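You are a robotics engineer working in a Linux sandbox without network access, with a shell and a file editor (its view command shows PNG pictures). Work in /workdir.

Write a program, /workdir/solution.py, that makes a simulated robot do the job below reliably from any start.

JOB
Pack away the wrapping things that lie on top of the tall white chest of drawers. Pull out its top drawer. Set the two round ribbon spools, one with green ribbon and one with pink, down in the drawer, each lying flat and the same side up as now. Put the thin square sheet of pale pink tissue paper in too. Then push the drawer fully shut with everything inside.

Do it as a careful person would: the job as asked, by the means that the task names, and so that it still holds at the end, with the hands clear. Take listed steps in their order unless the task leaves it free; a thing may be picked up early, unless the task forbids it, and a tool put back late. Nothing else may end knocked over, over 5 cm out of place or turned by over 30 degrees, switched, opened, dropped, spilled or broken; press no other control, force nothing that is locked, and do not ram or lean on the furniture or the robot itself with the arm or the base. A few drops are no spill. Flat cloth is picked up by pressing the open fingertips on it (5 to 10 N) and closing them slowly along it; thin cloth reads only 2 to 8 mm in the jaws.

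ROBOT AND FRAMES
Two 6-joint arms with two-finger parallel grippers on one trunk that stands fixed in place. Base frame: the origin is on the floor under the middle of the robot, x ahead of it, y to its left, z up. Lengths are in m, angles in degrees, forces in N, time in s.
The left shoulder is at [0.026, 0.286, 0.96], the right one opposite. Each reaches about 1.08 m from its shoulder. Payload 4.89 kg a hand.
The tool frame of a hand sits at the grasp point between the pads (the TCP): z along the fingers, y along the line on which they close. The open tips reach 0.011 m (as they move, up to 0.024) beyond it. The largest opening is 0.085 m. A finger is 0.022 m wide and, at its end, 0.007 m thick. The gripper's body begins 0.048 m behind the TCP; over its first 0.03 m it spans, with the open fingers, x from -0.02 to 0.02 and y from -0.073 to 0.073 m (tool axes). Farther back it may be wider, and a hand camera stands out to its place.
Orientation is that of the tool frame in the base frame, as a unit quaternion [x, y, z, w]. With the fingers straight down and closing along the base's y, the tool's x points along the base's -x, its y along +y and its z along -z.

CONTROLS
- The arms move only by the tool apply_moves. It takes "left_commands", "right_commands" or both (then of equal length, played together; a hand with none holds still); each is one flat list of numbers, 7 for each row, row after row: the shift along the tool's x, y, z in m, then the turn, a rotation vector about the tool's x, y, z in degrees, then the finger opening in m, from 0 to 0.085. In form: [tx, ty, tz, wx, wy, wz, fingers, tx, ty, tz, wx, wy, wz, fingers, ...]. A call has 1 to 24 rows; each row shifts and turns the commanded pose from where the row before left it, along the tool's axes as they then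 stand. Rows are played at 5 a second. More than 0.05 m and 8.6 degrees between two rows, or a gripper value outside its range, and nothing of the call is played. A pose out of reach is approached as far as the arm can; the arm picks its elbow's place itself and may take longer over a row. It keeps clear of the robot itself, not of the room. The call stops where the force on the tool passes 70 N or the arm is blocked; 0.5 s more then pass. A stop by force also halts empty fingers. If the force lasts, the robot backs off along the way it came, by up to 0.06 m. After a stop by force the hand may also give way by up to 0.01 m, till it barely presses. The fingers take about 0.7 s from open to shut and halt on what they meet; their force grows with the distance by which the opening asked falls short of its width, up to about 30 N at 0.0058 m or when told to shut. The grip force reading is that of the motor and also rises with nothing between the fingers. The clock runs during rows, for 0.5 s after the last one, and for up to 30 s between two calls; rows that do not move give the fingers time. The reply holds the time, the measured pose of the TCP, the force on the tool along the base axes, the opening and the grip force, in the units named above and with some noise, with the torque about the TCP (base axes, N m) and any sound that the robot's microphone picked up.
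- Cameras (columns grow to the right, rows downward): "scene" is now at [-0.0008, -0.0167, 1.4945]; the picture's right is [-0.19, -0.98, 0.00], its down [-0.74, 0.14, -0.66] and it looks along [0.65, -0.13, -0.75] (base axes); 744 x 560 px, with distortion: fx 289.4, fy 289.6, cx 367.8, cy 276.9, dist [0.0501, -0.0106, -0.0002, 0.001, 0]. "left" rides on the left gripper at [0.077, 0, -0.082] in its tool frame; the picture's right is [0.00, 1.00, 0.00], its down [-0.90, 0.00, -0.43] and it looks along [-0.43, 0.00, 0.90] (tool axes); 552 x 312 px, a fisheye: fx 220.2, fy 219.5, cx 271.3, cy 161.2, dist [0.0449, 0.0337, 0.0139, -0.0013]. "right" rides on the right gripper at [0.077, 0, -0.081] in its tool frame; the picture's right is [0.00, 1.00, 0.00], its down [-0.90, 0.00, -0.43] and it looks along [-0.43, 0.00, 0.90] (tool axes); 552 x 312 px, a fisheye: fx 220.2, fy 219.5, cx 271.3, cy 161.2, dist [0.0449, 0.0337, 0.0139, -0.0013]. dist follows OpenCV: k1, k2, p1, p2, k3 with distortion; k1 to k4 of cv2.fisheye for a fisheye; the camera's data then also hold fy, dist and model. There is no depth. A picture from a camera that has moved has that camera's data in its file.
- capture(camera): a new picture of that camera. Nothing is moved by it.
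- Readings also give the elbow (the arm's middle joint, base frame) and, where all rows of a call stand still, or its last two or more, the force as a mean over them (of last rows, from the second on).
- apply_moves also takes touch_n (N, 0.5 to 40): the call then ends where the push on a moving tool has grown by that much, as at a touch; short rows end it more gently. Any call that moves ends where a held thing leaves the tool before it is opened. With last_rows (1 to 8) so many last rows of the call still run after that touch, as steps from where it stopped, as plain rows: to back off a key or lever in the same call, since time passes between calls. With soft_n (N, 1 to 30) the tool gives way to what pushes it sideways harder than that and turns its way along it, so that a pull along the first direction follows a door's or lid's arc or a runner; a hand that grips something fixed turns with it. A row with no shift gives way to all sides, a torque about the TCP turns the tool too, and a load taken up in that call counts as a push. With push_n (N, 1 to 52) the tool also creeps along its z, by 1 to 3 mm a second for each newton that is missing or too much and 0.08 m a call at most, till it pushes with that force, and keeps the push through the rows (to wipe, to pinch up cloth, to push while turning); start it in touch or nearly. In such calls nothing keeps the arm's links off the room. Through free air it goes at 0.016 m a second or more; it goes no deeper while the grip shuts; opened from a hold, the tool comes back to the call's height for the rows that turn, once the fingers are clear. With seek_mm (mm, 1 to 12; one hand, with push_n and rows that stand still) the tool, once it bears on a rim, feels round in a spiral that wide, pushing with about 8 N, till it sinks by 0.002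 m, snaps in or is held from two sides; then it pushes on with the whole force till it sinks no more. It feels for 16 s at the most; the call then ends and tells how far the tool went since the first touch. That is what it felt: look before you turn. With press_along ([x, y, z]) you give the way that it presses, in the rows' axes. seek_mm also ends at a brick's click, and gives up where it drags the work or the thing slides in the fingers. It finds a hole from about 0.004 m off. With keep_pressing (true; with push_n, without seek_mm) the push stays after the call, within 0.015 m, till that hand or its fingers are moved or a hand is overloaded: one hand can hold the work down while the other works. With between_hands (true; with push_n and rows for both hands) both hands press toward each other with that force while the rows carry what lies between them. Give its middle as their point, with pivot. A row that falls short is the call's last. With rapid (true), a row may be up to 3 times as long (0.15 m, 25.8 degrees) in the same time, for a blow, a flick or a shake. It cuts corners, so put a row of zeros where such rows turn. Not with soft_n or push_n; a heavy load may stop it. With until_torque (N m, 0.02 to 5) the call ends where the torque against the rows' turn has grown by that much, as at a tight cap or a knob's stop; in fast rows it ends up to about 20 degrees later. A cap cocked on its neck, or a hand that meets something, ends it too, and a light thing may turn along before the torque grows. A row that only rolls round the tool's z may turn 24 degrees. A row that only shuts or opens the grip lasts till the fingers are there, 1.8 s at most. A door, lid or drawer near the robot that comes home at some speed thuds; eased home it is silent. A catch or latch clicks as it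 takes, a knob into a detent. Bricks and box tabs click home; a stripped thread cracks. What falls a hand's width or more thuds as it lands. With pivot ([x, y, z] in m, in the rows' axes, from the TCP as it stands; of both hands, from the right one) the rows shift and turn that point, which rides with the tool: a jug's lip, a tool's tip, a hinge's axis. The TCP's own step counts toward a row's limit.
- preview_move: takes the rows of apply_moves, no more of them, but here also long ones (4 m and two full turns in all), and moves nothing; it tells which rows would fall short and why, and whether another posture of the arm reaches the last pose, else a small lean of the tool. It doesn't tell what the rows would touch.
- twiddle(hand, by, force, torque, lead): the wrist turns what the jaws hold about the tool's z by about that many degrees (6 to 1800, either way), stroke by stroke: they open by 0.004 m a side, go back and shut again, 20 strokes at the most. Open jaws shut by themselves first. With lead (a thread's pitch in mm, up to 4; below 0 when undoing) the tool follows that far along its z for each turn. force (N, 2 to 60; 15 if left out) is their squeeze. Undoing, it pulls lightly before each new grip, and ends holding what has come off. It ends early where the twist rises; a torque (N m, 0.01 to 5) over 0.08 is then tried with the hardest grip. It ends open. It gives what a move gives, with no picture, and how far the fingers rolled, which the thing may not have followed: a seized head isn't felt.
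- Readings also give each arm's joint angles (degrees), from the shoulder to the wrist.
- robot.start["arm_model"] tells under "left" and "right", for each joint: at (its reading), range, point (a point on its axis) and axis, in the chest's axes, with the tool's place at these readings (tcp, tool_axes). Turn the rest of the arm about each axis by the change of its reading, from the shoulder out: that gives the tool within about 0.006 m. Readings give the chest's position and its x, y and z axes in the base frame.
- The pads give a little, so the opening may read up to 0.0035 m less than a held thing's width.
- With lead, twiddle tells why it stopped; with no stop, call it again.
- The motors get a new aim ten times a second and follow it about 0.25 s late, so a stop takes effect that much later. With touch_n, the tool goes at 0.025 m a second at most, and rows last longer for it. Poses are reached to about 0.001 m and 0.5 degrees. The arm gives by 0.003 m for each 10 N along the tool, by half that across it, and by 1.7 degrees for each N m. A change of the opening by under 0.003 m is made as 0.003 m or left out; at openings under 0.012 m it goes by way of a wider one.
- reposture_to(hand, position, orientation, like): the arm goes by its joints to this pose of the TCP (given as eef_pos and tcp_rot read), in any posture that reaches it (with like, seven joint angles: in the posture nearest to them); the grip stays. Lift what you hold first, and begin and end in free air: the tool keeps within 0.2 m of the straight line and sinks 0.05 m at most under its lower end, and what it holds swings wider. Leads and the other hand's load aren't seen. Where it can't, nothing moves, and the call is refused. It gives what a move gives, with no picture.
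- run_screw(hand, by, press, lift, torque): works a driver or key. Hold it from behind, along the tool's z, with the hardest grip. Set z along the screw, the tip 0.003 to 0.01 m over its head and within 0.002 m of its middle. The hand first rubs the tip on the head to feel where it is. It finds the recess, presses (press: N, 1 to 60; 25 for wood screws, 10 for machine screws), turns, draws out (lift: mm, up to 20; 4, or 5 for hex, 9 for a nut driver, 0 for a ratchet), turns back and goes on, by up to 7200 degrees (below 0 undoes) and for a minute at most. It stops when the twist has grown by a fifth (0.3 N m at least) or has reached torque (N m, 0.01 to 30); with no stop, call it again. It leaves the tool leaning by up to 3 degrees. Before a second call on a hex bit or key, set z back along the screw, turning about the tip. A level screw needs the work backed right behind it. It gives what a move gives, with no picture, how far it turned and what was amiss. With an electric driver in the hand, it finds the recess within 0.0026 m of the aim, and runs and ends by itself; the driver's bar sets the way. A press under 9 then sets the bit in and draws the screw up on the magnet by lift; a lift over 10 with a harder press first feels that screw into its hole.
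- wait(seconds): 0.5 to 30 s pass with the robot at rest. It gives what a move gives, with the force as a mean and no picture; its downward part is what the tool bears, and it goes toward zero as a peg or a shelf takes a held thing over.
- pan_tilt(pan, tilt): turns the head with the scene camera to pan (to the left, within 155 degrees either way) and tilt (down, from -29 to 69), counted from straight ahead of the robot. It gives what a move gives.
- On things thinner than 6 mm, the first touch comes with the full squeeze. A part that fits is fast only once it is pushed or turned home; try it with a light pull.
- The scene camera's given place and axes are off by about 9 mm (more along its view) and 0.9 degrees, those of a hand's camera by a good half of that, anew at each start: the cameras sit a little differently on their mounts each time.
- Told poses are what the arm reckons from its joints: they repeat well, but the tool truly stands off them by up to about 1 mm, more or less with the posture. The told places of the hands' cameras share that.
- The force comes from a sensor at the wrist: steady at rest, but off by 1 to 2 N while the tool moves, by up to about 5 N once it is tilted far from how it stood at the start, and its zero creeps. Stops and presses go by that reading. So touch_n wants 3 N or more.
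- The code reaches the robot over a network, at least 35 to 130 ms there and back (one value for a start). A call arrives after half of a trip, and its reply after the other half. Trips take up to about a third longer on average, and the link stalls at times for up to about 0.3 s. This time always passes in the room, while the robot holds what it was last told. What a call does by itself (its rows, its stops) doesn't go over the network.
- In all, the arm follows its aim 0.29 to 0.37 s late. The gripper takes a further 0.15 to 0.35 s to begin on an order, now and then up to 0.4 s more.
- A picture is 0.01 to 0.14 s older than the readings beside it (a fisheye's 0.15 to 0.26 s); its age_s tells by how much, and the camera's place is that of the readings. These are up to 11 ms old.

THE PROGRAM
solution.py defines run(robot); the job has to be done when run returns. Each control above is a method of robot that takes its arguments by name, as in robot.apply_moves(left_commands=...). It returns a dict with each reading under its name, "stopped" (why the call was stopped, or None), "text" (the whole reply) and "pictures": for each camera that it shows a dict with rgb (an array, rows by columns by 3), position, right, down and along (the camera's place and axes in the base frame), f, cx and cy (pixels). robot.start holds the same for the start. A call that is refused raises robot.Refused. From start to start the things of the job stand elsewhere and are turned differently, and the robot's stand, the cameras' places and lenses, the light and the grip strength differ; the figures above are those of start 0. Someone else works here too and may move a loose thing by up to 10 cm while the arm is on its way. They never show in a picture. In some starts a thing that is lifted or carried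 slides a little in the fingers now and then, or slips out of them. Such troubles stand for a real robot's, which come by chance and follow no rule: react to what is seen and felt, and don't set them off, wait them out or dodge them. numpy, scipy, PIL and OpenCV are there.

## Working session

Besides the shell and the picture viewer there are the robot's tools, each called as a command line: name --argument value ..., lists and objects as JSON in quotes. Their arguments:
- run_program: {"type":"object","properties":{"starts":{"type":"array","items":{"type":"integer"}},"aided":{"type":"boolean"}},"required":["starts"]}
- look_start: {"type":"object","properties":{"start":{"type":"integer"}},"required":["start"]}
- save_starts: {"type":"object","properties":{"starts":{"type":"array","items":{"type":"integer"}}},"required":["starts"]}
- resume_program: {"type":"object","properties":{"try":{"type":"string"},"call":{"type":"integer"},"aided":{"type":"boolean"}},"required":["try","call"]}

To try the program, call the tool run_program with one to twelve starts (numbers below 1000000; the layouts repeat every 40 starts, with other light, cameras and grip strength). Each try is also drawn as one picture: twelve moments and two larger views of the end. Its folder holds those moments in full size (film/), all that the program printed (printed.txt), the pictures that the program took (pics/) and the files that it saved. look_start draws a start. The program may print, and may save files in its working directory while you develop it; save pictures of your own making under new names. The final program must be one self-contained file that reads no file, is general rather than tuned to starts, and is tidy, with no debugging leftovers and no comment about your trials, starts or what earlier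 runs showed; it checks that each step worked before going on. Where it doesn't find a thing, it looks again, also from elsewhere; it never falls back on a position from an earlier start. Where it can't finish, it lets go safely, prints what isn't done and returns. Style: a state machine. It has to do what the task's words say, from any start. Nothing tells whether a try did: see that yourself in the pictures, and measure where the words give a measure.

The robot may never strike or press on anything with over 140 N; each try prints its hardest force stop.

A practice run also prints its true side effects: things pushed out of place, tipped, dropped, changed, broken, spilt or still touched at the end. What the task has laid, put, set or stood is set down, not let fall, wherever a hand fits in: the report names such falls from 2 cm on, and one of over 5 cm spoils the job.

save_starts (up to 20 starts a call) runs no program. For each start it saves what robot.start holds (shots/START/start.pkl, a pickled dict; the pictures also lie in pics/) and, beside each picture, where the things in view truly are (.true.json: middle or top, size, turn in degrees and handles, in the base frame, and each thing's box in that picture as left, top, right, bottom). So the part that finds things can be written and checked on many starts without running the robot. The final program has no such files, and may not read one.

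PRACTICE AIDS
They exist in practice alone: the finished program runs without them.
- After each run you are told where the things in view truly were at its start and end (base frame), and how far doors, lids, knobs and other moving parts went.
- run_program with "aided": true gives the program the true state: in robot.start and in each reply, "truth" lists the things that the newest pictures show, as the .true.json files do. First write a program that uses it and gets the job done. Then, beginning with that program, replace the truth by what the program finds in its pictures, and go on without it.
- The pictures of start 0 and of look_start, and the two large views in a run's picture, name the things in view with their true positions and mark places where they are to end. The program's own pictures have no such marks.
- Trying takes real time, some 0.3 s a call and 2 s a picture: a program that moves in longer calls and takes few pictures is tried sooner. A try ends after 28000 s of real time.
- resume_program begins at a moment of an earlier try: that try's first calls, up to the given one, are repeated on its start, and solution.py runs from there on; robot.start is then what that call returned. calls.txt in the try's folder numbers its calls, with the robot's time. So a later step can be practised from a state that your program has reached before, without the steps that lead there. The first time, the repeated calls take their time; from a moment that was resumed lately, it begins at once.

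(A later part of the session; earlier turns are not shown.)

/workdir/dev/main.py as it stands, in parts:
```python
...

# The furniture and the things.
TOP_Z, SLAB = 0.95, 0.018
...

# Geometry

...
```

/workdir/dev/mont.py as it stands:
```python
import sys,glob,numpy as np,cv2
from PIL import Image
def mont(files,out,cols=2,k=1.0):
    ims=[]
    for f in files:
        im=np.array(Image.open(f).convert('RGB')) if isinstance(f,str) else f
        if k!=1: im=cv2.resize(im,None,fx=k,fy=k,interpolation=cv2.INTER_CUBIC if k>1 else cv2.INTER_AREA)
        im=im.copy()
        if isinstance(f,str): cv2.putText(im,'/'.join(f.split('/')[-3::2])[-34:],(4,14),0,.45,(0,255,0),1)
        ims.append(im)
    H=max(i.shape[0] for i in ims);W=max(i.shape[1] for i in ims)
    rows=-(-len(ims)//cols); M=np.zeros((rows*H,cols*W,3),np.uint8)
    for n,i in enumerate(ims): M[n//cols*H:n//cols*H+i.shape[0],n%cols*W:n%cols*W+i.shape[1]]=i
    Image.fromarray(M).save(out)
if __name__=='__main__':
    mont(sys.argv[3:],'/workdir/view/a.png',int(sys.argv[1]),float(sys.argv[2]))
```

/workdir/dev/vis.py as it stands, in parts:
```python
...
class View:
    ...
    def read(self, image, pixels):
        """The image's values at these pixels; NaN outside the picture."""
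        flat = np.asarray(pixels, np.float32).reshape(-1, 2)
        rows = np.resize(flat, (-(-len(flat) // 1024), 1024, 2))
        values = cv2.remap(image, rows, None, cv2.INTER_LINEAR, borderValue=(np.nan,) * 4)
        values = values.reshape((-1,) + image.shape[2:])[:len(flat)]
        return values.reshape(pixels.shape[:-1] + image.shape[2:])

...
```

View /workdir/view/a.png

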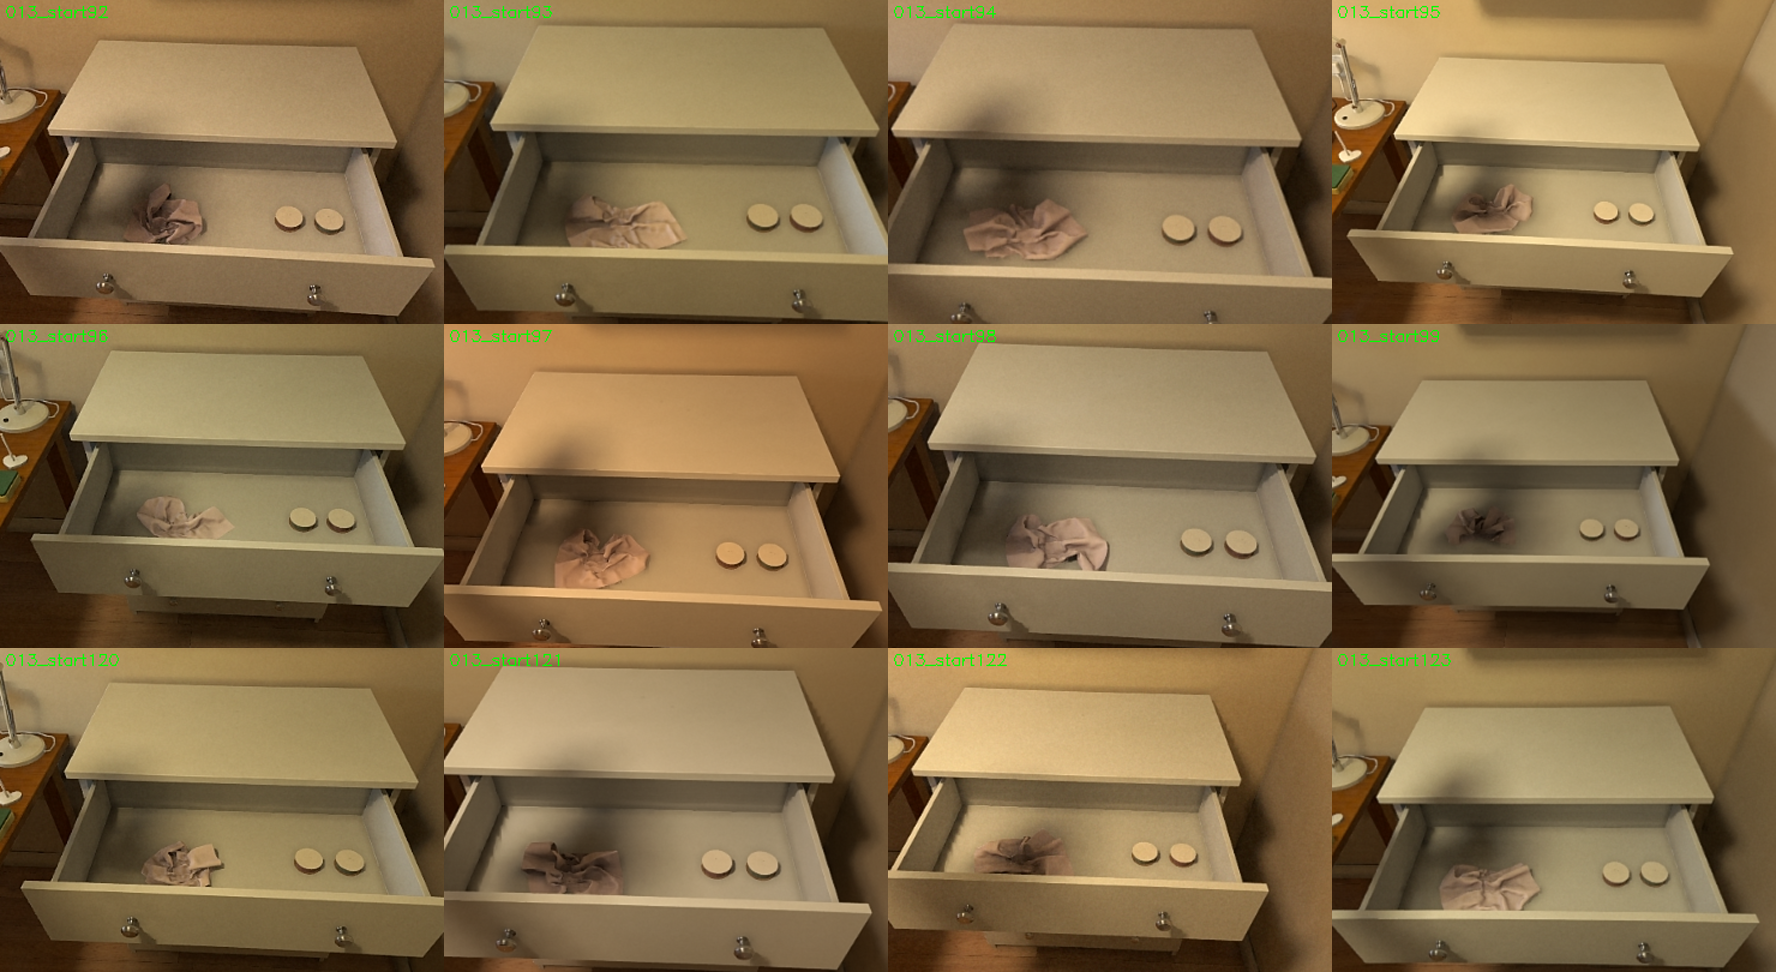

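run_program --starts '[124,125,126,127,128,129,130,131,132,133,134,135]'

```text
start 124: the program ran to its end; ended at 147 s after 79 calls; force stops 0; side effects: none; picture: runs/014_start124/film.png
truly, at the start (base frame, m): top craft chest drawer middle [0.853, 0.03, 0.81], slid to 0.0 (shut 0.0, open 0.343); spool of green ribbon middle [0.903, -0.134, 0.96], turned 127.0 degrees; spool of pink ribbon middle [0.934, -0.307, 0.96], turned 26.0 degrees; pink tissue paper middle [0.85, 0.17, 0.95], its own corners [[0.715, 0.284, 0.95], [0.736, 0.035, 0.95], [0.985, 0.056, 0.95], [0.964, 0.305, 0.95]], 100% lying open
truly, at the end (base frame, m): top craft chest drawer middle [0.853, 0.03, 0.81], slid to 0.0 (shut 0.0, open 0.343); spool of green ribbon middle [0.915, -0.243, 0.779], turned 28.0 degrees; spool of pink ribbon middle [0.915, -0.145, 0.779], turned -61.0 degrees; pink tissue paper middle [0.891, 0.165, 0.781], its own corners [[0.887, 0.079, 0.804], [0.978, 0.151, 0.777], [0.931, 0.244, 0.77], [0.812, 0.196, 0.776]], 47% lying open
truly, parts that move: top craft chest drawer slides from 0 (shut) to 343 (open) mm: 0 at the start, 0 to 316.7 on the way, 0 at the end; second craft chest drawer slides from 0 (shut) to 343 (open) mm: 0 at the start, 0 to 0 on the way, 0 at the end
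Done.

start 125: the program ran to its end; ended at 153 s after 80 calls; force stops 0; side effects: none; picture: runs/014_start125/film.png
truly, at the start (base frame, m): top craft chest drawer middle [0.903, -0.02, 0.81], slid to 0.0 (shut 0.0, open 0.343); spool of green ribbon middle [0.849, -0.368, 0.96], turned -38.0 degrees; spool of pink ribbon middle [0.986, -0.337, 0.96], turned 106.0 degrees; pink tissue paper middle [0.9, 0.12, 0.95], its own corners [[0.765, 0.234, 0.95], [0.786, -0.015, 0.95], [1.035, 0.006, 0.95], [1.014, 0.255, 0.95]], 100% lying open
truly, at the end (base frame, m): top craft chest drawer middle [0.903, -0.02, 0.81], slid to 0.0 (shut 0.0, open 0.343); spool of green ribbon middle [0.965, -0.293, 0.779], turned -128.0 degrees; pink tissue paper middle [0.947, 0.108, 0.782], its own corners [[0.892, -0.011, 0.772], [1.032, 0.071, 0.783], [1.01, 0.234, 0.77], [0.866, 0.156, 0.797]], 46% lying open
truly, parts that move: top craft chest drawer slides from 0 (shut) to 343 (open) mm: 0 at the start, 0 to 317.4 on the way, 0 at the end; second craft chest drawer slides from 0 (shut) to 343 (open) mm: 0 at the start, 0 to 0 on the way, 0 at the end
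Done.

start 126: the program ran to its end; ended at 148 s after 80 calls; force stops 0; side effects: none; picture: runs/014_start126/film.png
truly, at the start (base frame, m): top craft chest drawer middle [0.903, -0.02, 0.81], slid to 0.0 (shut 0.0, open 0.343); spool of green ribbon middle [0.969, -0.149, 0.96], turned 16.0 degrees; spool of pink ribbon middle [0.919, -0.35, 0.96], turned 126.0 degrees; pink tissue paper middle [0.9, 0.12, 0.95], its own corners [[0.765, 0.233, 0.95], [0.786, -0.016, 0.95], [1.035, 0.006, 0.95], [1.014, 0.255, 0.95]], 100% lying open
truly, at the end (base frame, m): top craft chest drawer middle [0.903, -0.02, 0.81], slid to 0.0 (shut 0.0, open 0.343); spool of pink ribbon middle [0.965, -0.29, 0.779], turned 38.0 degrees; pink tissue paper middle [0.937, 0.113, 0.78], its own corners [[0.932, -0.025, 0.772], [0.98, 0.063, 0.77], [1.001, 0.2, 0.776], [0.892, 0.174, 0.773]], 43% lying open
truly, parts that move: top craft chest drawer slides from 0 (shut) to 343 (open) mm: 0 at the start, 0 to 317.1 on the way, 0 at the end; second craft chest drawer slides from 0 (shut) to 343 (open) mm: 0 at the start, 0 to 0 on the way, 0 at the end
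Done.

start 127: the program ran to its end; ended at 151 s after 79 calls; force stops 0; side effects: none; picture: runs/014_start127/film.png
truly, at the start (base frame, m): top craft chest drawer middle [0.853, 0.08, 0.81], slid to 0.0 (shut 0.0, open 0.343); spool of green ribbon middle [0.786, 0.019, 0.96], turned -10.0 degrees; spool of pink ribbon middle [0.93, -0.1, 0.96], turned 165.0 degrees; pink tissue paper middle [0.85, 0.22, 0.95], its own corners [[0.715, 0.333, 0.95], [0.736, 0.084, 0.95], [0.985, 0.106, 0.95], [0.964, 0.355, 0.95]], 100% lying open
truly, at the end (base frame, m): top craft chest drawer middle [0.853, 0.08, 0.81], slid to 0.0 (shut 0.0, open 0.343); spool of green ribbon middle [0.915, -0.189, 0.779], turned -120.0 degrees; pink tissue paper middle [0.895, 0.211, 0.78], its own corners [[0.819, 0.101, 0.775], [0.894, 0.143, 0.77], [0.958, 0.244, 0.775], [0.818, 0.287, 0.775]], 47% lying open
truly, parts that move: top craft chest drawer slides from 0 (shut) to 343 (open) mm: 0 at the start, 0 to 317.9 on the way, 0 at the end; second craft chest drawer slides from 0 (shut) to 343 (open) mm: 0 at the start, 0 to 0 on the way, 0 at the end
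Done.

start 128: the program ran to its end; ended at 139 s after 72 calls; force stops 0; side effects: none; picture: runs/014_start128/film.png
truly, at the start (base frame, m): top craft chest drawer middle [0.803, 0.03, 0.81], slid to 0.0 (shut 0.0, open 0.343); spool of green ribbon middle [0.826, -0.034, 0.96], turned 101.0 degrees; spool of pink ribbon middle [0.746, -0.316, 0.96], turned -117.0 degrees; pink tissue paper middle [0.8, 0.17, 0.95], its own corners [[0.665, 0.284, 0.95], [0.686, 0.035, 0.95], [0.935, 0.056, 0.95], [0.914, 0.305, 0.95]], 100% lying open
truly, at the end (base frame, m): top craft chest drawer middle [0.803, 0.03, 0.81], slid to 0.0 (shut 0.0, open 0.343); spool of pink ribbon middle [0.865, -0.239, 0.779], turned 156.0 degrees; pink tissue paper middle [0.808, 0.17, 0.779], its own corners [[0.827, 0.034, 0.77], [0.837, 0.098, 0.776], [0.824, 0.265, 0.771], [0.754, 0.208, 0.771]], 35% lying open
truly, parts that move: top craft chest drawer slides from 0 (shut) to 343 (open) mm: 0 at the start, 0 to 317.5 on the way, 0 at the end; second craft chest drawer slides from 0 (shut) to 343 (open) mm: 0 at the start, 0 to 0 on the way, 0 at the end
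Done.

start 129: the program ran to its end; ended at 166 s after 87 calls; force stops 0; side effects: none; picture: runs/014_start129/film.png
truly, at the start (base frame, m): top craft chest drawer middle [0.903, 0.03, 0.81], slid to 0.0 (shut 0.0, open 0.343); spool of green ribbon middle [1.007, -0.239, 0.96], turned -52.0 degrees; spool of pink ribbon middle [0.914, -0.017, 0.96], turned 0.0 degrees; pink tissue paper middle [0.9, 0.17, 0.95], its own corners [[0.765, 0.284, 0.95], [0.786, 0.035, 0.95], [1.035, 0.056, 0.95], [1.014, 0.305, 0.95]], 100% lying open
truly, at the end (base frame, m): top craft chest drawer middle [0.903, 0.03, 0.81], slid to 0.0 (shut 0.0, open 0.343); pink tissue paper middle [0.944, 0.171, 0.782], its own corners [[0.99, 0.064, 0.771], [0.927, 0.116, 0.771], [0.987, 0.199, 0.778], [0.908, 0.218, 0.772]], 29% lying open
truly, parts that move: top craft chest drawer slides from 0 (shut) to 343 (open) mm: 0 at the start, 0 to 318.1 on the way, 0 at the end; second craft chest drawer slides from 0 (shut) to 343 (open) mm: 0 at the start, 0 to 0 on the way, 0 at the end
CARRY_SPOOL: the right arm was stopped: stopped in row 4 (right hand): the held thing left the tool; the commanded pose is now the measured one
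Done.

start 130: the program ran to its end; ended at 151 s after 72 calls; force stops 0; side effects: none; picture: runs/014_start130/film.png
truly, at the start (base frame, m): top craft chest drawer middle [0.803, 0.03, 0.81], slid to 0.0 (shut 0.0, open 0.343); spool of green ribbon middle [0.77, -0.278, 0.96], turned 24.0 degrees; spool of pink ribbon middle [0.832, -0.183, 0.96], turned 161.0 degrees; pink tissue paper middle [0.8, 0.17, 0.95], its own corners [[0.665, 0.284, 0.95], [0.686, 0.035, 0.95], [0.935, 0.056, 0.95], [0.914, 0.305, 0.95]], 100% lying open
truly, at the end (base frame, m): top craft chest drawer middle [0.803, 0.03, 0.81], slid to 0.0 (shut 0.0, open 0.343); spool of green ribbon middle [0.864, -0.241, 0.779], turned -68.0 degrees; spool of pink ribbon middle [0.865, -0.146, 0.779], turned 67.0 degrees; pink tissue paper middle [0.872, 0.169, 0.784], its own corners [[0.845, 0.091, 0.773], [0.89, 0.142, 0.771], [0.906, 0.243, 0.771], [0.817, 0.223, 0.773]], 31% lying open
truly, parts that move: top craft chest drawer slides from 0 (shut) to 343 (open) mm: 0 at the start, 0 to 317 on the way, 0 at the end; second craft chest drawer slides from 0 (shut) to 343 (open) mm: 0 at the start, 0 to 0 on the way, 0 at the end
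Done.

start 131: the program ran to its end; ended at 146 s after 72 calls; force stops 0; side effects: none; picture: runs/014_start131/film.png
truly, at the start (base frame, m): top craft chest drawer middle [0.853, 0.08, 0.81], slid to 0.0 (shut 0.0, open 0.343); spool of green ribbon middle [0.953, -0.021, 0.96], turned 28.0 degrees; spool of pink ribbon middle [0.828, -0.218, 0.96], turned 130.0 degrees; pink tissue paper middle [0.85, 0.22, 0.95], its own corners [[0.715, 0.333, 0.95], [0.736, 0.084, 0.95], [0.985, 0.106, 0.95], [0.964, 0.355, 0.95]], 100% lying open
truly, at the end (base frame, m): top craft chest drawer middle [0.853, 0.08, 0.81], slid to 0.0 (shut 0.0, open 0.343); spool of pink ribbon middle [0.915, -0.19, 0.779], turned 34.0 degrees; pink tissue paper middle [0.923, 0.213, 0.783], its own corners [[0.898, 0.14, 0.779], [0.959, 0.18, 0.772], [0.95, 0.22, 0.779], [0.881, 0.284, 0.771]], 29% lying open
truly, parts that move: top craft chest drawer slides from 0 (shut) to 343 (open) mm: 0 at the start, 0 to 317.4 on the way, 0 at the end; second craft chest drawer slides from 0 (shut) to 343 (open) mm: 0 at the start, 0 to 0 on the way, 0 at the end
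Done.

start 132: the program ran to its end; ended at 149 s after 72 calls; force stops 0; side effects: none; picture: runs/014_start132/film.png
truly, at the start (base frame, m): top craft chest drawer middle [0.853, 0.03, 0.81], slid to 0.0 (shut 0.0, open 0.343); spool of green ribbon middle [0.759, -0.179, 0.96], turned 60.0 degrees; spool of pink ribbon middle [0.896, -0.129, 0.96], turned 77.0 degrees; pink tissue paper middle [0.85, 0.17, 0.95], its own corners [[0.715, 0.284, 0.95], [0.736, 0.035, 0.95], [0.985, 0.056, 0.95], [0.964, 0.305, 0.95]], 100% lying open
truly, at the end (base frame, m): top craft chest drawer middle [0.853, 0.03, 0.81], slid to 0.0 (shut 0.0, open 0.343); spool of green ribbon middle [0.917, -0.241, 0.779], turned -39.0 degrees; spool of pink ribbon middle [0.913, -0.145, 0.779], turned -21.0 degrees; pink tissue paper middle [0.915, 0.174, 0.781], its own corners [[0.931, 0.086, 0.771], [0.959, 0.126, 0.772], [0.939, 0.26, 0.771], [0.867, 0.228, 0.773]], 30% lying open
truly, parts that move: top craft chest drawer slides from 0 (shut) to 343 (open) mm: 0 at the start, 0 to 317.7 on the way, 0 at the end; second craft chest drawer slides from 0 (shut) to 343 (open) mm: 0 at the start, 0 to 0 on the way, 0 at the end
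Done.

start 133: the program ran to its end; ended at 143 s after 73 calls; force stops 0; side effects: none; picture: runs/014_start133/film.png
truly, at the start (base frame, m): top craft chest drawer middle [0.853, -0.02, 0.81], slid to 0.0 (shut 0.0, open 0.343); spool of green ribbon middle [0.866, -0.318, 0.96], turned -166.0 degrees; spool of pink ribbon middle [0.75, -0.109, 0.96], turned 39.0 degrees; pink tissue paper middle [0.85, 0.12, 0.95], its own corners [[0.715, 0.233, 0.95], [0.736, -0.016, 0.95], [0.985, 0.006, 0.95], [0.964, 0.255, 0.95]], 100% lying open
truly, at the end (base frame, m): top craft chest drawer middle [0.853, -0.02, 0.81], slid to 0.0 (shut 0.0, open 0.343); spool of green ribbon middle [0.914, -0.194, 0.779], turned 105.0 degrees; spool of pink ribbon middle [0.91, -0.289, 0.779], turned -62.0 degrees; pink tissue paper middle [0.9, 0.109, 0.779], its own corners [[0.885, -0.042, 0.772], [0.908, 0.054, 0.773], [0.96, 0.236, 0.771], [0.833, 0.135, 0.77]], 56% lying open
truly, parts that move: top craft chest drawer slides from 0 (shut) to 343 (open) mm: 0 at the start, 0 to 316.5 on the way, 0 at the end; second craft chest drawer slides from 0 (shut) to 343 (open) mm: 0 at the start, 0 to 0 on the way, 0 at the end
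Done.

start 134: the program ran to its end; ended at 148 s after 79 calls; force stops 0; side effects: none; picture: runs/014_start134/film.png
truly, at the start (base frame, m): top craft chest drawer middle [0.803, 0.03, 0.81], slid to 0.0 (shut 0.0, open 0.343); spool of green ribbon middle [0.904, -0.173, 0.96], turned -16.0 degrees; spool of pink ribbon middle [0.813, -0.275, 0.96], turned 158.0 degrees; pink tissue paper middle [0.8, 0.17, 0.95], its own corners [[0.665, 0.284, 0.95], [0.686, 0.035, 0.95], [0.935, 0.056, 0.95], [0.914, 0.305, 0.95]], 100% lying open
truly, at the end (base frame, m): top craft chest drawer middle [0.803, 0.03, 0.81], slid to 0.0 (shut 0.0, open 0.343); spool of green ribbon middle [0.864, -0.149, 0.779], turned -111.0 degrees; spool of pink ribbon middle [0.864, -0.243, 0.779], turned 63.0 degrees; pink tissue paper middle [0.834, 0.161, 0.78], its own corners [[0.766, 0.041, 0.77], [0.874, 0.098, 0.774], [0.909, 0.239, 0.77], [0.766, 0.211, 0.773]], 44% lying open
truly, parts that move: top craft chest drawer slides from 0 (shut) to 343 (open) mm: 0 at the start, 0 to 317.1 on the way, 0 at the end; second craft chest drawer slides from 0 (shut) to 343 (open) mm: 0 at the start, 0 to 0 on the way, 0 at the end
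Done.

start 135: the program ran to its end; ended at 142 s after 72 calls; force stops 0; side effects: none; picture: runs/014_start135/film.png
truly, at the start (base frame, m): top craft chest drawer middle [0.853, 0.03, 0.81], slid to 0.0 (shut 0.0, open 0.343); spool of green ribbon middle [0.862, -0.199, 0.96], turned 71.0 degrees; spool of pink ribbon middle [0.897, -0.333, 0.96], turned -40.0 degrees; pink tissue paper middle [0.85, 0.17, 0.95], its own corners [[0.715, 0.283, 0.95], [0.736, 0.034, 0.95], [0.985, 0.056, 0.95], [0.964, 0.305, 0.95]], 100% lying open
truly, at the end (base frame, m): top craft chest drawer middle [0.853, 0.03, 0.81], slid to 0.0 (shut 0.0, open 0.343); spool of green ribbon middle [0.91, -0.241, 0.779], turned -23.0 degrees; spool of pink ribbon middle [0.914, -0.147, 0.779], turned -126.0 degrees; pink tissue paper middle [0.895, 0.168, 0.78], its own corners [[0.839, 0.024, 0.78], [0.929, 0.1, 0.773], [0.961, 0.236, 0.777], [0.825, 0.231, 0.775]], 53% lying open
truly, parts that move: top craft chest drawer slides from 0 (shut) to 343 (open) mm: 0 at the start, 0 to 317.4 on the way, 0 at the end; second craft chest drawer slides from 0 (shut) to 343 (open) mm: 0 at the start, 0 to 0 on the way, 0 at the end
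Done.
```

```bash
cd /workdir/dev; cat > last.py <<'E'
import sys,glob,numpy as np,cv2
from PIL import Image
from mont import mont
ims=[]
dirs=sorted(glob.glob('../runs/%s_start*'%sys.argv[1]),key=lambda d:int(d.split('start')[-1]))
for d in dirs:
    f=sorted(glob.glob(d+'/pics/*_scene.png'))[-1]
    im=np.array(Image.open(f).convert('RGB'))[130:400,190:560].copy()
    cv2.putText(im,d.split('/')[-1],(4,14),0,.45,(0,255,0),1)
    ims.append(im)
mont(ims,'/workdir/view/a.png',4,float(sys.argv[2]) if len(sys.argv)>2 else 1.0)
E
python3 last.py 014; grep -B2 -A8 "held thing" ../runs/014_start129/say.txt | cut -c1-200
```

```text
== 70.9 CARRY_SPOOL target [0.2479, -0.2737, 0.95] drawn 0.3194 inside [[-0.1059, -0.2736, 0.769]]
   74.7 right 15  [0.0606, -0.1746, 1.0037] w 0.0636 F [-1.2, 0.9, 1.3]  
   76.0 right 9  [-0.0792, -0.1746, 1.0031] w 0.0553 F [-1.7, 0.7, 1.7] stopped in row 4 (right hand): the held thing left the tool; the commanded pose is now the measured one 
== 76.0 RECOVER target [0.2479, -0.2737, 0.95] drawn 0.3194 inside [[-0.1059, -0.2736, 0.769]]
   77.6 right 3  [-0.0793, -0.1743, 1.003] w 0.0852 F [-1.6, 0.9, 1.5]  
   78.9 right 3  [-0.0819, -0.1491, 1.0508] w 0.0852 F [-2.1, 1.0, 1.4]  
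   82.2 right 13  [-0.36, -0.3855, 1.2197] w 0.0852 F [0.1, 0.2, 0.0]  
== 82.2 SEEK_SPOOLS target [0.2479, -0.2737, 0.95] drawn 0.3194 inside [[-0.1059, -0.2736, 0.769]]
   picture 11 scene
== 82.2 REACH_SPOOL target [0.055, -0.1755, 0.95] drawn 0.3194 inside [[-0.1059, -0.2737, 0.769]]
   85.7 right 11  [-0.0037, -0.1898, 1.0718] w 0.0852 F [0.2, -0.3, -0.6]  
```

View /workdir/view/a.png

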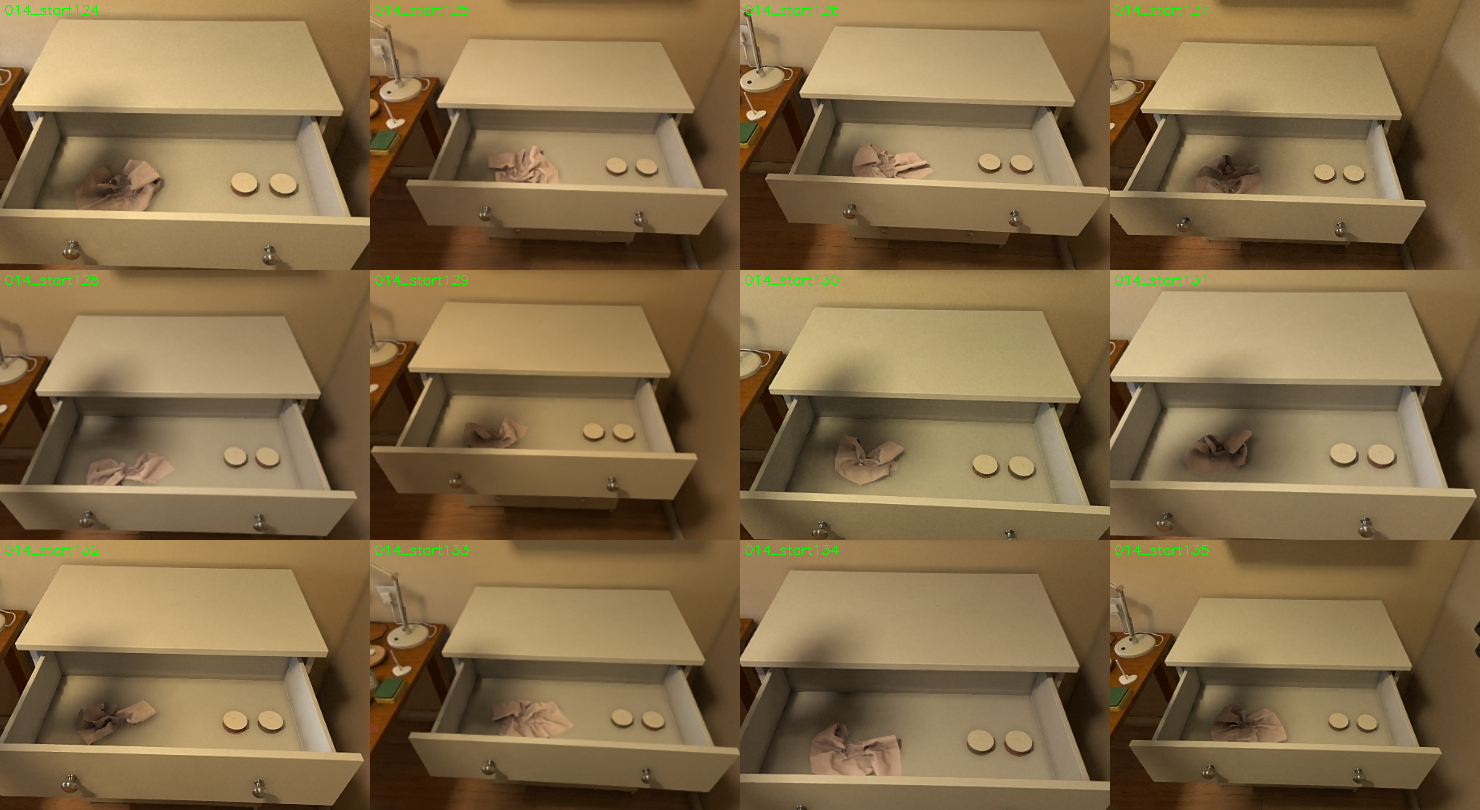

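```bash
cd /workdir/dev; cat stage.py; cat build.py
```

```text
_SC = SCENARIOS
_used = set()
def _sc(job):
    return _SC.get('%.4f' % job.rig.robot.start['left_eef_pos'][0], {})
def _once(job, key):
    if key in _sc(job) and key not in _used:
        _used.add(key); return True
_plan, _cs, _ct = Job.plan_grasp, Job.carry_spool, Job.carry_tissue
def _plan2(self):
    if _once(self, 'drag'): return None
    if not self.neighbours and _once(self, 'far'):
        arm = self.right; b = arm.bearing(self.target); away = turn(Z, b).apply(X)
        d = _sc(self)['far'] - apart(self.target, arm.base)
        press = Frame(self.target + SPOOL_HEIGHT * Z - 0.02 * away, pointing(50, b - 5)) * Frame(-SHUT_TIP)
        arm.grip(0.); arm.move(press.backed(0.12), press.shifted(0.012 * Z)); arm.feel(press.shifted(-0.008 * Z), 3.5)
        arm.play(arm.rows([arm.pose.shifted(d * away)], .006, 7), push_n=4, press_along=press.rotation.inv().apply(-Z).tolist())
        raise Setback('staged far')
    g = _plan(self)
    print('plan dist %.3f' % apart(self.target, self.right.base), None if g is None else self.spool_tilt)
    return g
def _part(arm, way, x, step):
    rows = arm.rows(way, step, 7); p = arm.pose
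    for r in rows:
        q = p * Frame(r[:3], Rotation.from_rotvec(r[3:6], degrees=True))
        if q.origin[0] < x:
            k = (p.origin[0] - x) / (p.origin[0] - q.origin[0])
            return p * Frame(k * np.array(r[:3]), Rotation.from_rotvec(k * np.array(r[3:6]), degrees=True))
        p = q
def _cs2(self):
    if _once(self, 'spool'):
        arm = self.right; lifted = arm.pose.shifted(0.032 * Z); arm.move(lifted)
        over = Frame(SPOOL_PLACES[0], pointing(self.spool_tilt, -85)).at_height(lifted.origin[2])
        arm.move(_part(arm, [over], _sc(self)['spool'], .03)); arm.grip(OPEN)
        raise Setback('staged slip')
    return _cs(self)
def _ct2(self):
    if _once(self, 'tissue'):
        arm = self.left
        over = Frame(TISSUE_PLACE, pointing(0, 90)).at_height(1.12)
        edge = arm.pose.shifted((0.014 - arm.pose.origin[0]) * X).at_height(1.12)
        x = _sc(self)['tissue']
        if x < .014: arm.move(edge, step=.025)
        arm.move(_part(arm, [edge, over], x, .025), step=.025); arm.grip(0.03)
        raise Setback('staged slip')
    return _ct(self)
Job.plan_grasp, Job.carry_spool, Job.carry_tissue = _plan2, _cs2, _ct2
import sys,pickle,ast
s=open('/workdir/dev/main.py').read()+open('/workdir/dev/hook.py').read()
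if len(sys.argv)>1:
    sc=ast.literal_eval(sys.argv[1])
    d={'%.4f'%pickle.load(open(f'/workdir/shots/{n}/start.pkl','rb'))['left_eef_pos'][0]:v for n,v in sc.items()}
    assert len(d)==len(sc)
    s+=open('/workdir/dev/stage.py').read().replace('SCENARIOS',repr(d))
open('/workdir/solution.py','w').write(s)
```

```bash
cd /workdir/dev; python3 build.py "{40:{'drag':1,'tissue':0.09},42:{'far':1.07},49:{'far':1.04},56:{'spool':-0.008},45:{'spool':0.0,'tissue':-0.02},50:{'far':1.02,'tissue':0.02},51:{'spool':-0.05},52:{'spool':-0.004}}"; tail -5 ../solution.py
```

```text
        if x < .014: arm.move(edge, step=.025)
        arm.move(_part(arm, [edge, over], x, .025), step=.025); arm.grip(0.03)
        raise Setback('staged slip')
    return _ct(self)
Job.plan_grasp, Job.carry_spool, Job.carry_tissue = _plan2, _cs2, _ct2
```

run_program --starts '[40,42,49,56,45,50,51,52]' --aided true

```text
start 40: the program ran to its end; ended at 190 s after 94 calls; force stops 0; side effects: none; picture: runs/015_start40/film.png
truly, at the start (base frame, m): top craft chest drawer middle [0.853, -0.02, 0.81], slid to 0.0 (shut 0.0, open 0.343); spool of green ribbon middle [0.872, -0.163, 0.96], turned 19.0 degrees; spool of pink ribbon middle [0.981, -0.291, 0.96], turned 140.0 degrees; pink tissue paper middle [0.85, 0.12, 0.95], its own corners [[0.715, 0.233, 0.95], [0.736, -0.016, 0.95], [0.985, 0.006, 0.95], [0.964, 0.255, 0.95]], 100% lying open
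truly, at the end (base frame, m): top craft chest drawer middle [0.853, -0.02, 0.81], slid to -0.0 (shut 0.0, open 0.343); spool of green ribbon middle [0.915, -0.288, 0.779], turned -79.0 degrees; pink tissue paper middle [0.888, 0.1, 0.783], its own corners [[0.873, -0.046, 0.77], [0.911, 0.086, 0.774], [0.982, 0.194, 0.777], [0.793, 0.15, 0.805]], 44% lying open
truly, parts that move: top craft chest drawer slides from 0 (shut) to 343 (open) mm: 0 at the start, 0 to 317.8 on the way, -0 at the end; second craft chest drawer slides from 0 (shut) to 343 (open) mm: 0 at the start, 0 to 0 on the way, 0 at the end
plan dist 0.784 30
plan dist 0.934 30
CARRY_TISSUE: staged slip
Done.

start 42: the program ran to its end; ended at 181 s after 107 calls; force stops 0; side effects: none; picture: runs/015_start42/film.png
truly, at the start (base frame, m): top craft chest drawer middle [0.903, 0.08, 0.81], slid to 0.0 (shut 0.0, open 0.343); spool of green ribbon middle [1.009, -0.151, 0.96], turned 120.0 degrees; spool of pink ribbon middle [0.888, 0.002, 0.96], turned 16.0 degrees; pink tissue paper middle [0.9, 0.22, 0.95], its own corners [[0.765, 0.333, 0.95], [0.786, 0.084, 0.95], [1.035, 0.106, 0.95], [1.014, 0.355, 0.95]], 100% lying open
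truly, at the end (base frame, m): top craft chest drawer middle [0.903, 0.08, 0.81], slid to 0.0 (shut 0.0, open 0.343); pink tissue paper middle [0.944, 0.209, 0.778], its own corners [[0.885, 0.076, 0.77], [0.942, 0.178, 0.77], [0.988, 0.227, 0.782], [0.888, 0.295, 0.776]], 47% lying open
truly, parts that move: top craft chest drawer slides from 0 (shut) to 343 (open) mm: 0 at the start, 0 to 317.4 on the way, 0 at the end; second craft chest drawer slides from 0 (shut) to 343 (open) mm: 0 at the start, 0 to 0 on the way, 0 at the end
plan dist 0.933 30
REACH_SPOOL: staged far
plan dist 1.065 None
plan dist 0.994 30
Done.

start 49: the program ran to its end; ended at 177 s after 94 calls; force stops 0; side effects: none; picture: runs/015_start49/film.png
truly, at the start (base frame, m): top craft chest drawer middle [0.903, 0.03, 0.81], slid to 0.0 (shut 0.0, open 0.343); spool of green ribbon middle [1.007, -0.239, 0.96], turned -52.0 degrees; spool of pink ribbon middle [0.914, -0.017, 0.96], turned 0.0 degrees; pink tissue paper middle [0.9, 0.17, 0.95], its own corners [[0.765, 0.284, 0.95], [0.786, 0.035, 0.95], [1.035, 0.056, 0.95], [1.014, 0.305, 0.95]], 100% lying open
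truly, at the end (base frame, m): top craft chest drawer middle [0.903, 0.03, 0.81], slid to 0.0 (shut 0.0, open 0.343); spool of pink ribbon middle [0.966, -0.245, 0.779], turned -105.0 degrees; pink tissue paper middle [0.942, 0.16, 0.781], its own corners [[0.944, 0.046, 0.772], [1.04, 0.143, 0.781], [0.968, 0.282, 0.786], [0.91, 0.163, 0.77]], 45% lying open
truly, parts that move: top craft chest drawer slides from 0 (shut) to 343 (open) mm: 0 at the start, 0 to 317.5 on the way, 0 at the end; second craft chest drawer slides from 0 (shut) to 343 (open) mm: 0 at the start, 0 to 0 on the way, 0 at the end
plan dist 0.946 30
REACH_SPOOL: staged far
plan dist 1.036 40
plan dist 1.032 40
Done.

start 56: the program ran to its end; ended at 165 s after 87 calls; force stops 0; side effects: none; picture: runs/015_start56/film.png
truly, at the start (base frame, m): top craft chest drawer middle [0.903, -0.02, 0.81], slid to 0.0 (shut 0.0, open 0.343); spool of green ribbon middle [0.974, -0.176, 0.96], turned -170.0 degrees; spool of pink ribbon middle [0.848, -0.268, 0.96], turned -156.0 degrees; pink tissue paper middle [0.9, 0.12, 0.95], its own corners [[0.765, 0.233, 0.95], [0.786, -0.016, 0.95], [1.035, 0.006, 0.95], [1.014, 0.255, 0.95]], 100% lying open
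truly, at the end (base frame, m): top craft chest drawer middle [0.903, -0.02, 0.81], slid to 0.0 (shut 0.0, open 0.343); spool of pink ribbon middle [0.965, -0.289, 0.779], turned 68.0 degrees; pink tissue paper middle [0.924, 0.107, 0.781], its own corners [[0.886, -0.013, 0.77], [0.96, 0.038, 0.773], [0.967, 0.226, 0.77], [0.869, 0.13, 0.785]], 33% lying open
truly, parts that move: top craft chest drawer slides from 0 (shut) to 343 (open) mm: 0 at the start, 0 to 317.3 on the way, 0 at the end; second craft chest drawer slides from 0 (shut) to 343 (open) mm: 0 at the start, 0 to 0 on the way, 0 at the end
plan dist 0.807 30
CARRY_SPOOL: staged slip
plan dist 0.707 30
plan dist 0.951 30
Done.

start 45: the program ran to its end; ended at 186 s after 112 calls; force stops 0; side effects: none; picture: runs/015_start45/film.png
truly, at the start (base frame, m): top craft chest drawer middle [0.903, -0.02, 0.81], slid to 0.0 (shut 0.0, open 0.343); spool of green ribbon middle [0.849, -0.368, 0.96], turned -38.0 degrees; spool of pink ribbon middle [0.986, -0.337, 0.96], turned 105.0 degrees; pink tissue paper middle [0.9, 0.12, 0.95], its own corners [[0.765, 0.233, 0.95], [0.786, -0.016, 0.95], [1.035, 0.006, 0.95], [1.014, 0.255, 0.95]], 100% lying open
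truly, at the end (base frame, m): top craft chest drawer middle [0.903, -0.02, 0.81], slid to 0.0 (shut 0.0, open 0.343); pink tissue paper middle [1.005, 0.146, 0.787], its own corners [[0.954, 0.104, 0.77], [1.094, 0.078, 0.777], [1.096, 0.227, 0.776], [1.039, 0.212, 0.77]], 37% lying open
truly, parts that move: top craft chest drawer slides from 0 (shut) to 343 (open) mm: 0 at the start, 0 to 317.9 on the way, 0 at the end; second craft chest drawer slides from 0 (shut) to 343 (open) mm: 0 at the start, 0 to 0 on the way, 0 at the end
plan dist 0.792 30
CARRY_SPOOL: staged slip
plan dist 0.700 30
plan dist 0.932 30
plan dist 0.969 30
CARRY_TISSUE: staged slip
Done.

start 50: the program ran to its end; ended at 168 s after 83 calls; force stops 0; side effects: none; picture: runs/015_start50/film.png
truly, at the start (base frame, m): top craft chest drawer middle [0.803, 0.03, 0.81], slid to 0.0 (shut 0.0, open 0.343); spool of green ribbon middle [0.77, -0.278, 0.96], turned 24.0 degrees; spool of pink ribbon middle [0.832, -0.183, 0.96], turned 161.0 degrees; pink tissue paper middle [0.8, 0.17, 0.95], its own corners [[0.665, 0.283, 0.95], [0.686, 0.034, 0.95], [0.935, 0.056, 0.95], [0.914, 0.305, 0.95]], 100% lying open
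truly, at the end (base frame, m): top craft chest drawer middle [0.803, 0.03, 0.81], slid to 0.0 (shut 0.0, open 0.343); spool of green ribbon middle [0.866, -0.241, 0.779], turned -67.0 degrees; spool of pink ribbon middle [0.865, -0.147, 0.779], turned 65.0 degrees; pink tissue paper middle [0.896, 0.192, 0.787], its own corners [[0.94, 0.241, 0.77], [0.952, 0.187, 0.798], [0.844, 0.278, 0.774], [0.863, 0.279, 0.78]], 34% lying open
truly, parts that move: top craft chest drawer slides from 0 (shut) to 343 (open) mm: 0 at the start, 0 to 317.8 on the way, 0 at the end; second craft chest drawer slides from 0 (shut) to 343 (open) mm: 0 at the start, 0 to 0 on the way, 0 at the end
plan dist 0.727 30
REACH_SPOOL: staged far
plan dist 1.014 35
CARRY_TISSUE: staged slip
Done.

start 51: the program ran to its end; ended at 128 s after 71 calls; force stops 0; side effects: spool pink was dropped, not set down; picture: runs/015_start51/film.png
truly, at the start (base frame, m): top craft chest drawer middle [0.853, 0.08, 0.81], slid to 0.0 (shut 0.0, open 0.343); spool of green ribbon middle [0.953, -0.021, 0.96], turned 28.0 degrees; spool of pink ribbon middle [0.828, -0.218, 0.96], turned 130.0 degrees; pink tissue paper middle [0.85, 0.22, 0.95], its own corners [[0.715, 0.334, 0.95], [0.736, 0.085, 0.95], [0.985, 0.106, 0.95], [0.964, 0.355, 0.95]], 100% lying open
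truly, at the end (base frame, m): top craft chest drawer middle [0.853, 0.08, 0.81], slid to 0.0 (shut 0.0, open 0.343); spool of green ribbon middle [0.916, -0.096, 0.779], turned -76.0 degrees; spool of pink ribbon middle [0.975, -0.197, 0.779], turned 58.0 degrees; pink tissue paper middle [0.887, 0.216, 0.78], its own corners [[0.882, 0.079, 0.773], [0.924, 0.139, 0.782], [0.936, 0.32, 0.772], [0.822, 0.248, 0.772]], 43% lying open
truly, parts that move: top craft chest drawer slides from 0 (shut) to 343 (open) mm: 0 at the start, 0 to 318.2 on the way, 0 at the end; second craft chest drawer slides from 0 (shut) to 343 (open) mm: 0 at the start, 0 to 0 on the way, 0 at the end
plan dist 0.797 30
CARRY_SPOOL ['heard: thud']
CARRY_SPOOL: staged slip
plan dist 0.982 30
Done.

start 52: the program ran to its end; ended at 194 s after 109 calls; force stops 0; side effects: none; picture: runs/015_start52/film.png
truly, at the start (base frame, m): top craft chest drawer middle [0.853, 0.03, 0.81], slid to 0.0 (shut 0.0, open 0.343); spool of green ribbon middle [0.759, -0.179, 0.96], turned 59.0 degrees; spool of pink ribbon middle [0.896, -0.129, 0.96], turned 77.0 degrees; pink tissue paper middle [0.85, 0.17, 0.95], its own corners [[0.715, 0.283, 0.95], [0.736, 0.034, 0.95], [0.985, 0.056, 0.95], [0.964, 0.305, 0.95]], 100% lying open
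truly, at the end (base frame, m): top craft chest drawer middle [0.853, 0.03, 0.81], slid to 0.0 (shut 0.0, open 0.343); pink tissue paper middle [0.918, 0.166, 0.781], its own corners [[0.924, 0.036, 0.774], [0.95, 0.101, 0.773], [0.975, 0.251, 0.774], [0.835, 0.205, 0.787]], 44% lying open
truly, parts that move: top craft chest drawer slides from 0 (shut) to 343 (open) mm: 0 at the start, 0 to 318.2 on the way, 0 at the end; second craft chest drawer slides from 0 (shut) to 343 (open) mm: 0 at the start, 0 to 0 on the way, 0 at the end
plan dist 0.743 30
CARRY_SPOOL: staged slip
plan dist 0.680 30
plan dist 0.680 30
plan dist 0.889 30
Done.
```

```bash
cd /workdir/dev; cp main.py main_v3.py; python3 - <<'E'
s=open('main.py').read()
a=s.index('# The furniture and the things.'); b=s.index('# Geometry')
new='''# The chest: its top slab, its drawers' faces, the top drawer's inside and right knob.
TOP_Z, SLAB = 0.95, 0.018
TOP_FRONT, TOP_BACK, TOP_HALF = -0.012, 0.438, 0.399
FACE_HALF, FACE_LOW = 0.384, 0.083
FLOOR_Z, FLOOR_HALF, PANEL = 0.769, 0.343, 0.03
KNOB, KNOB_RADIUS = np.array([-0.024, -0.201, 0.831]), 0.0168
CABINET_FRONT = 0.215  # of the wall cabinet that hangs over the chest

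# The things.
SPOOL_RADIUS, SPOOL_HEIGHT, FLANGE = 0.032, 0.02, 0.001
PINK = 0.045  # the least pinkness that counts as tissue paper

# The robot; ARM_BASE and PARK are in its base frame, the fingers' measures in the tool's.
ARM_BASE = {"left": (0.06, 0.42, 0.96), "right": (0.06, -0.42, 0.96)}
PARK = {"left": (0.40, 0.40, 1.22), "right": (0.40, -0.36, 1.22)}
OPEN, MAX_ROWS = 0.085, 24
PAD_HALF, PAD_GAP, PAD_TIP = 0.0098, 0.0428, 0.0081
SHUT_TIP = np.array([0.011, 0.0, 0.024])
WRIST_LENGTH, WRIST_RADIUS = 0.30, 0.04

# The plan.
HEAD_POSES = ((2, 45), (-8, 40), (12, 50), (-20, 45), (24, 45))  # pan and tilt
CLEAR_Z = 1.05  # a hand this high passes over the chest and what lies on it
PULL = 0.32  # how far the drawer is pulled out
FACE_TOUCH_X = -0.0153  # where the TCP stands when the open fingertips touch the shut drawer
SPOOL_GRASP_HEIGHT, SPOOL_SQUEEZE = 0.0215, 0.056
SPOOL_PLACES = [np.array([-0.11, y, FLOOR_Z]) for y in (-0.27, -0.175, -0.08, 0.015)]
TISSUE_PLACE = np.array([-0.14, 0.13, FLOOR_Z])
GRID_STEP = 0.004
MAX_VISITS = 12  # the job is given up when one state is entered more often


'''
s=s[:a]+new+s[b:]
open('main.py','w').write(s)
import ast,re,collections
assert ast.dump(ast.parse(s))==ast.dump(ast.parse(open('main_v3.py').read()))
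t=ast.parse(s)
uses=collections.Counter()
for n in ast.walk(t):
    if isinstance(n,ast.Name) and isinstance(n.ctx,ast.Load): uses[n.id]+=1
    if isinstance(n,ast.Attribute) and isinstance(n.ctx,ast.Load): uses[n.attr]+=1
for n in ast.walk(t):
    if isinstance(n,ast.Name) and isinstance(n.ctx,ast.Store) and not uses[n.id] and n.id!='_': print('unused name',n.id,n.lineno)
    if isinstance(n,ast.Attribute) and isinstance(n.ctx,ast.Store) and not uses[n.attr]: print('unused attr',n.attr,n.lineno)
    if isinstance(n,(ast.FunctionDef,ast.ClassDef)) and not uses[n.name] and not uses[n.name.upper()] and not n.name.startswith('__'): print('unused def',n.name)
    if isinstance(n,(ast.Import,ast.ImportFrom)):
        for al in n.names:
            if not uses[al.asname or al.name]: print('unused import',al.name)
print('longest line',max(map(len,s.split('\n'))))
print([l for l in s.split('\n') if re.search(r'open\(|truth|pickle|json|sleep',l)])
E
cp main.py ../solution.py; md5sum main.py ../solution.py
```

```text
longest line 113
[]
77f3b176a7ec829c994ee9052309f9a4  main.py
77f3b176a7ec829c994ee9052309f9a4  ../solution.py
```

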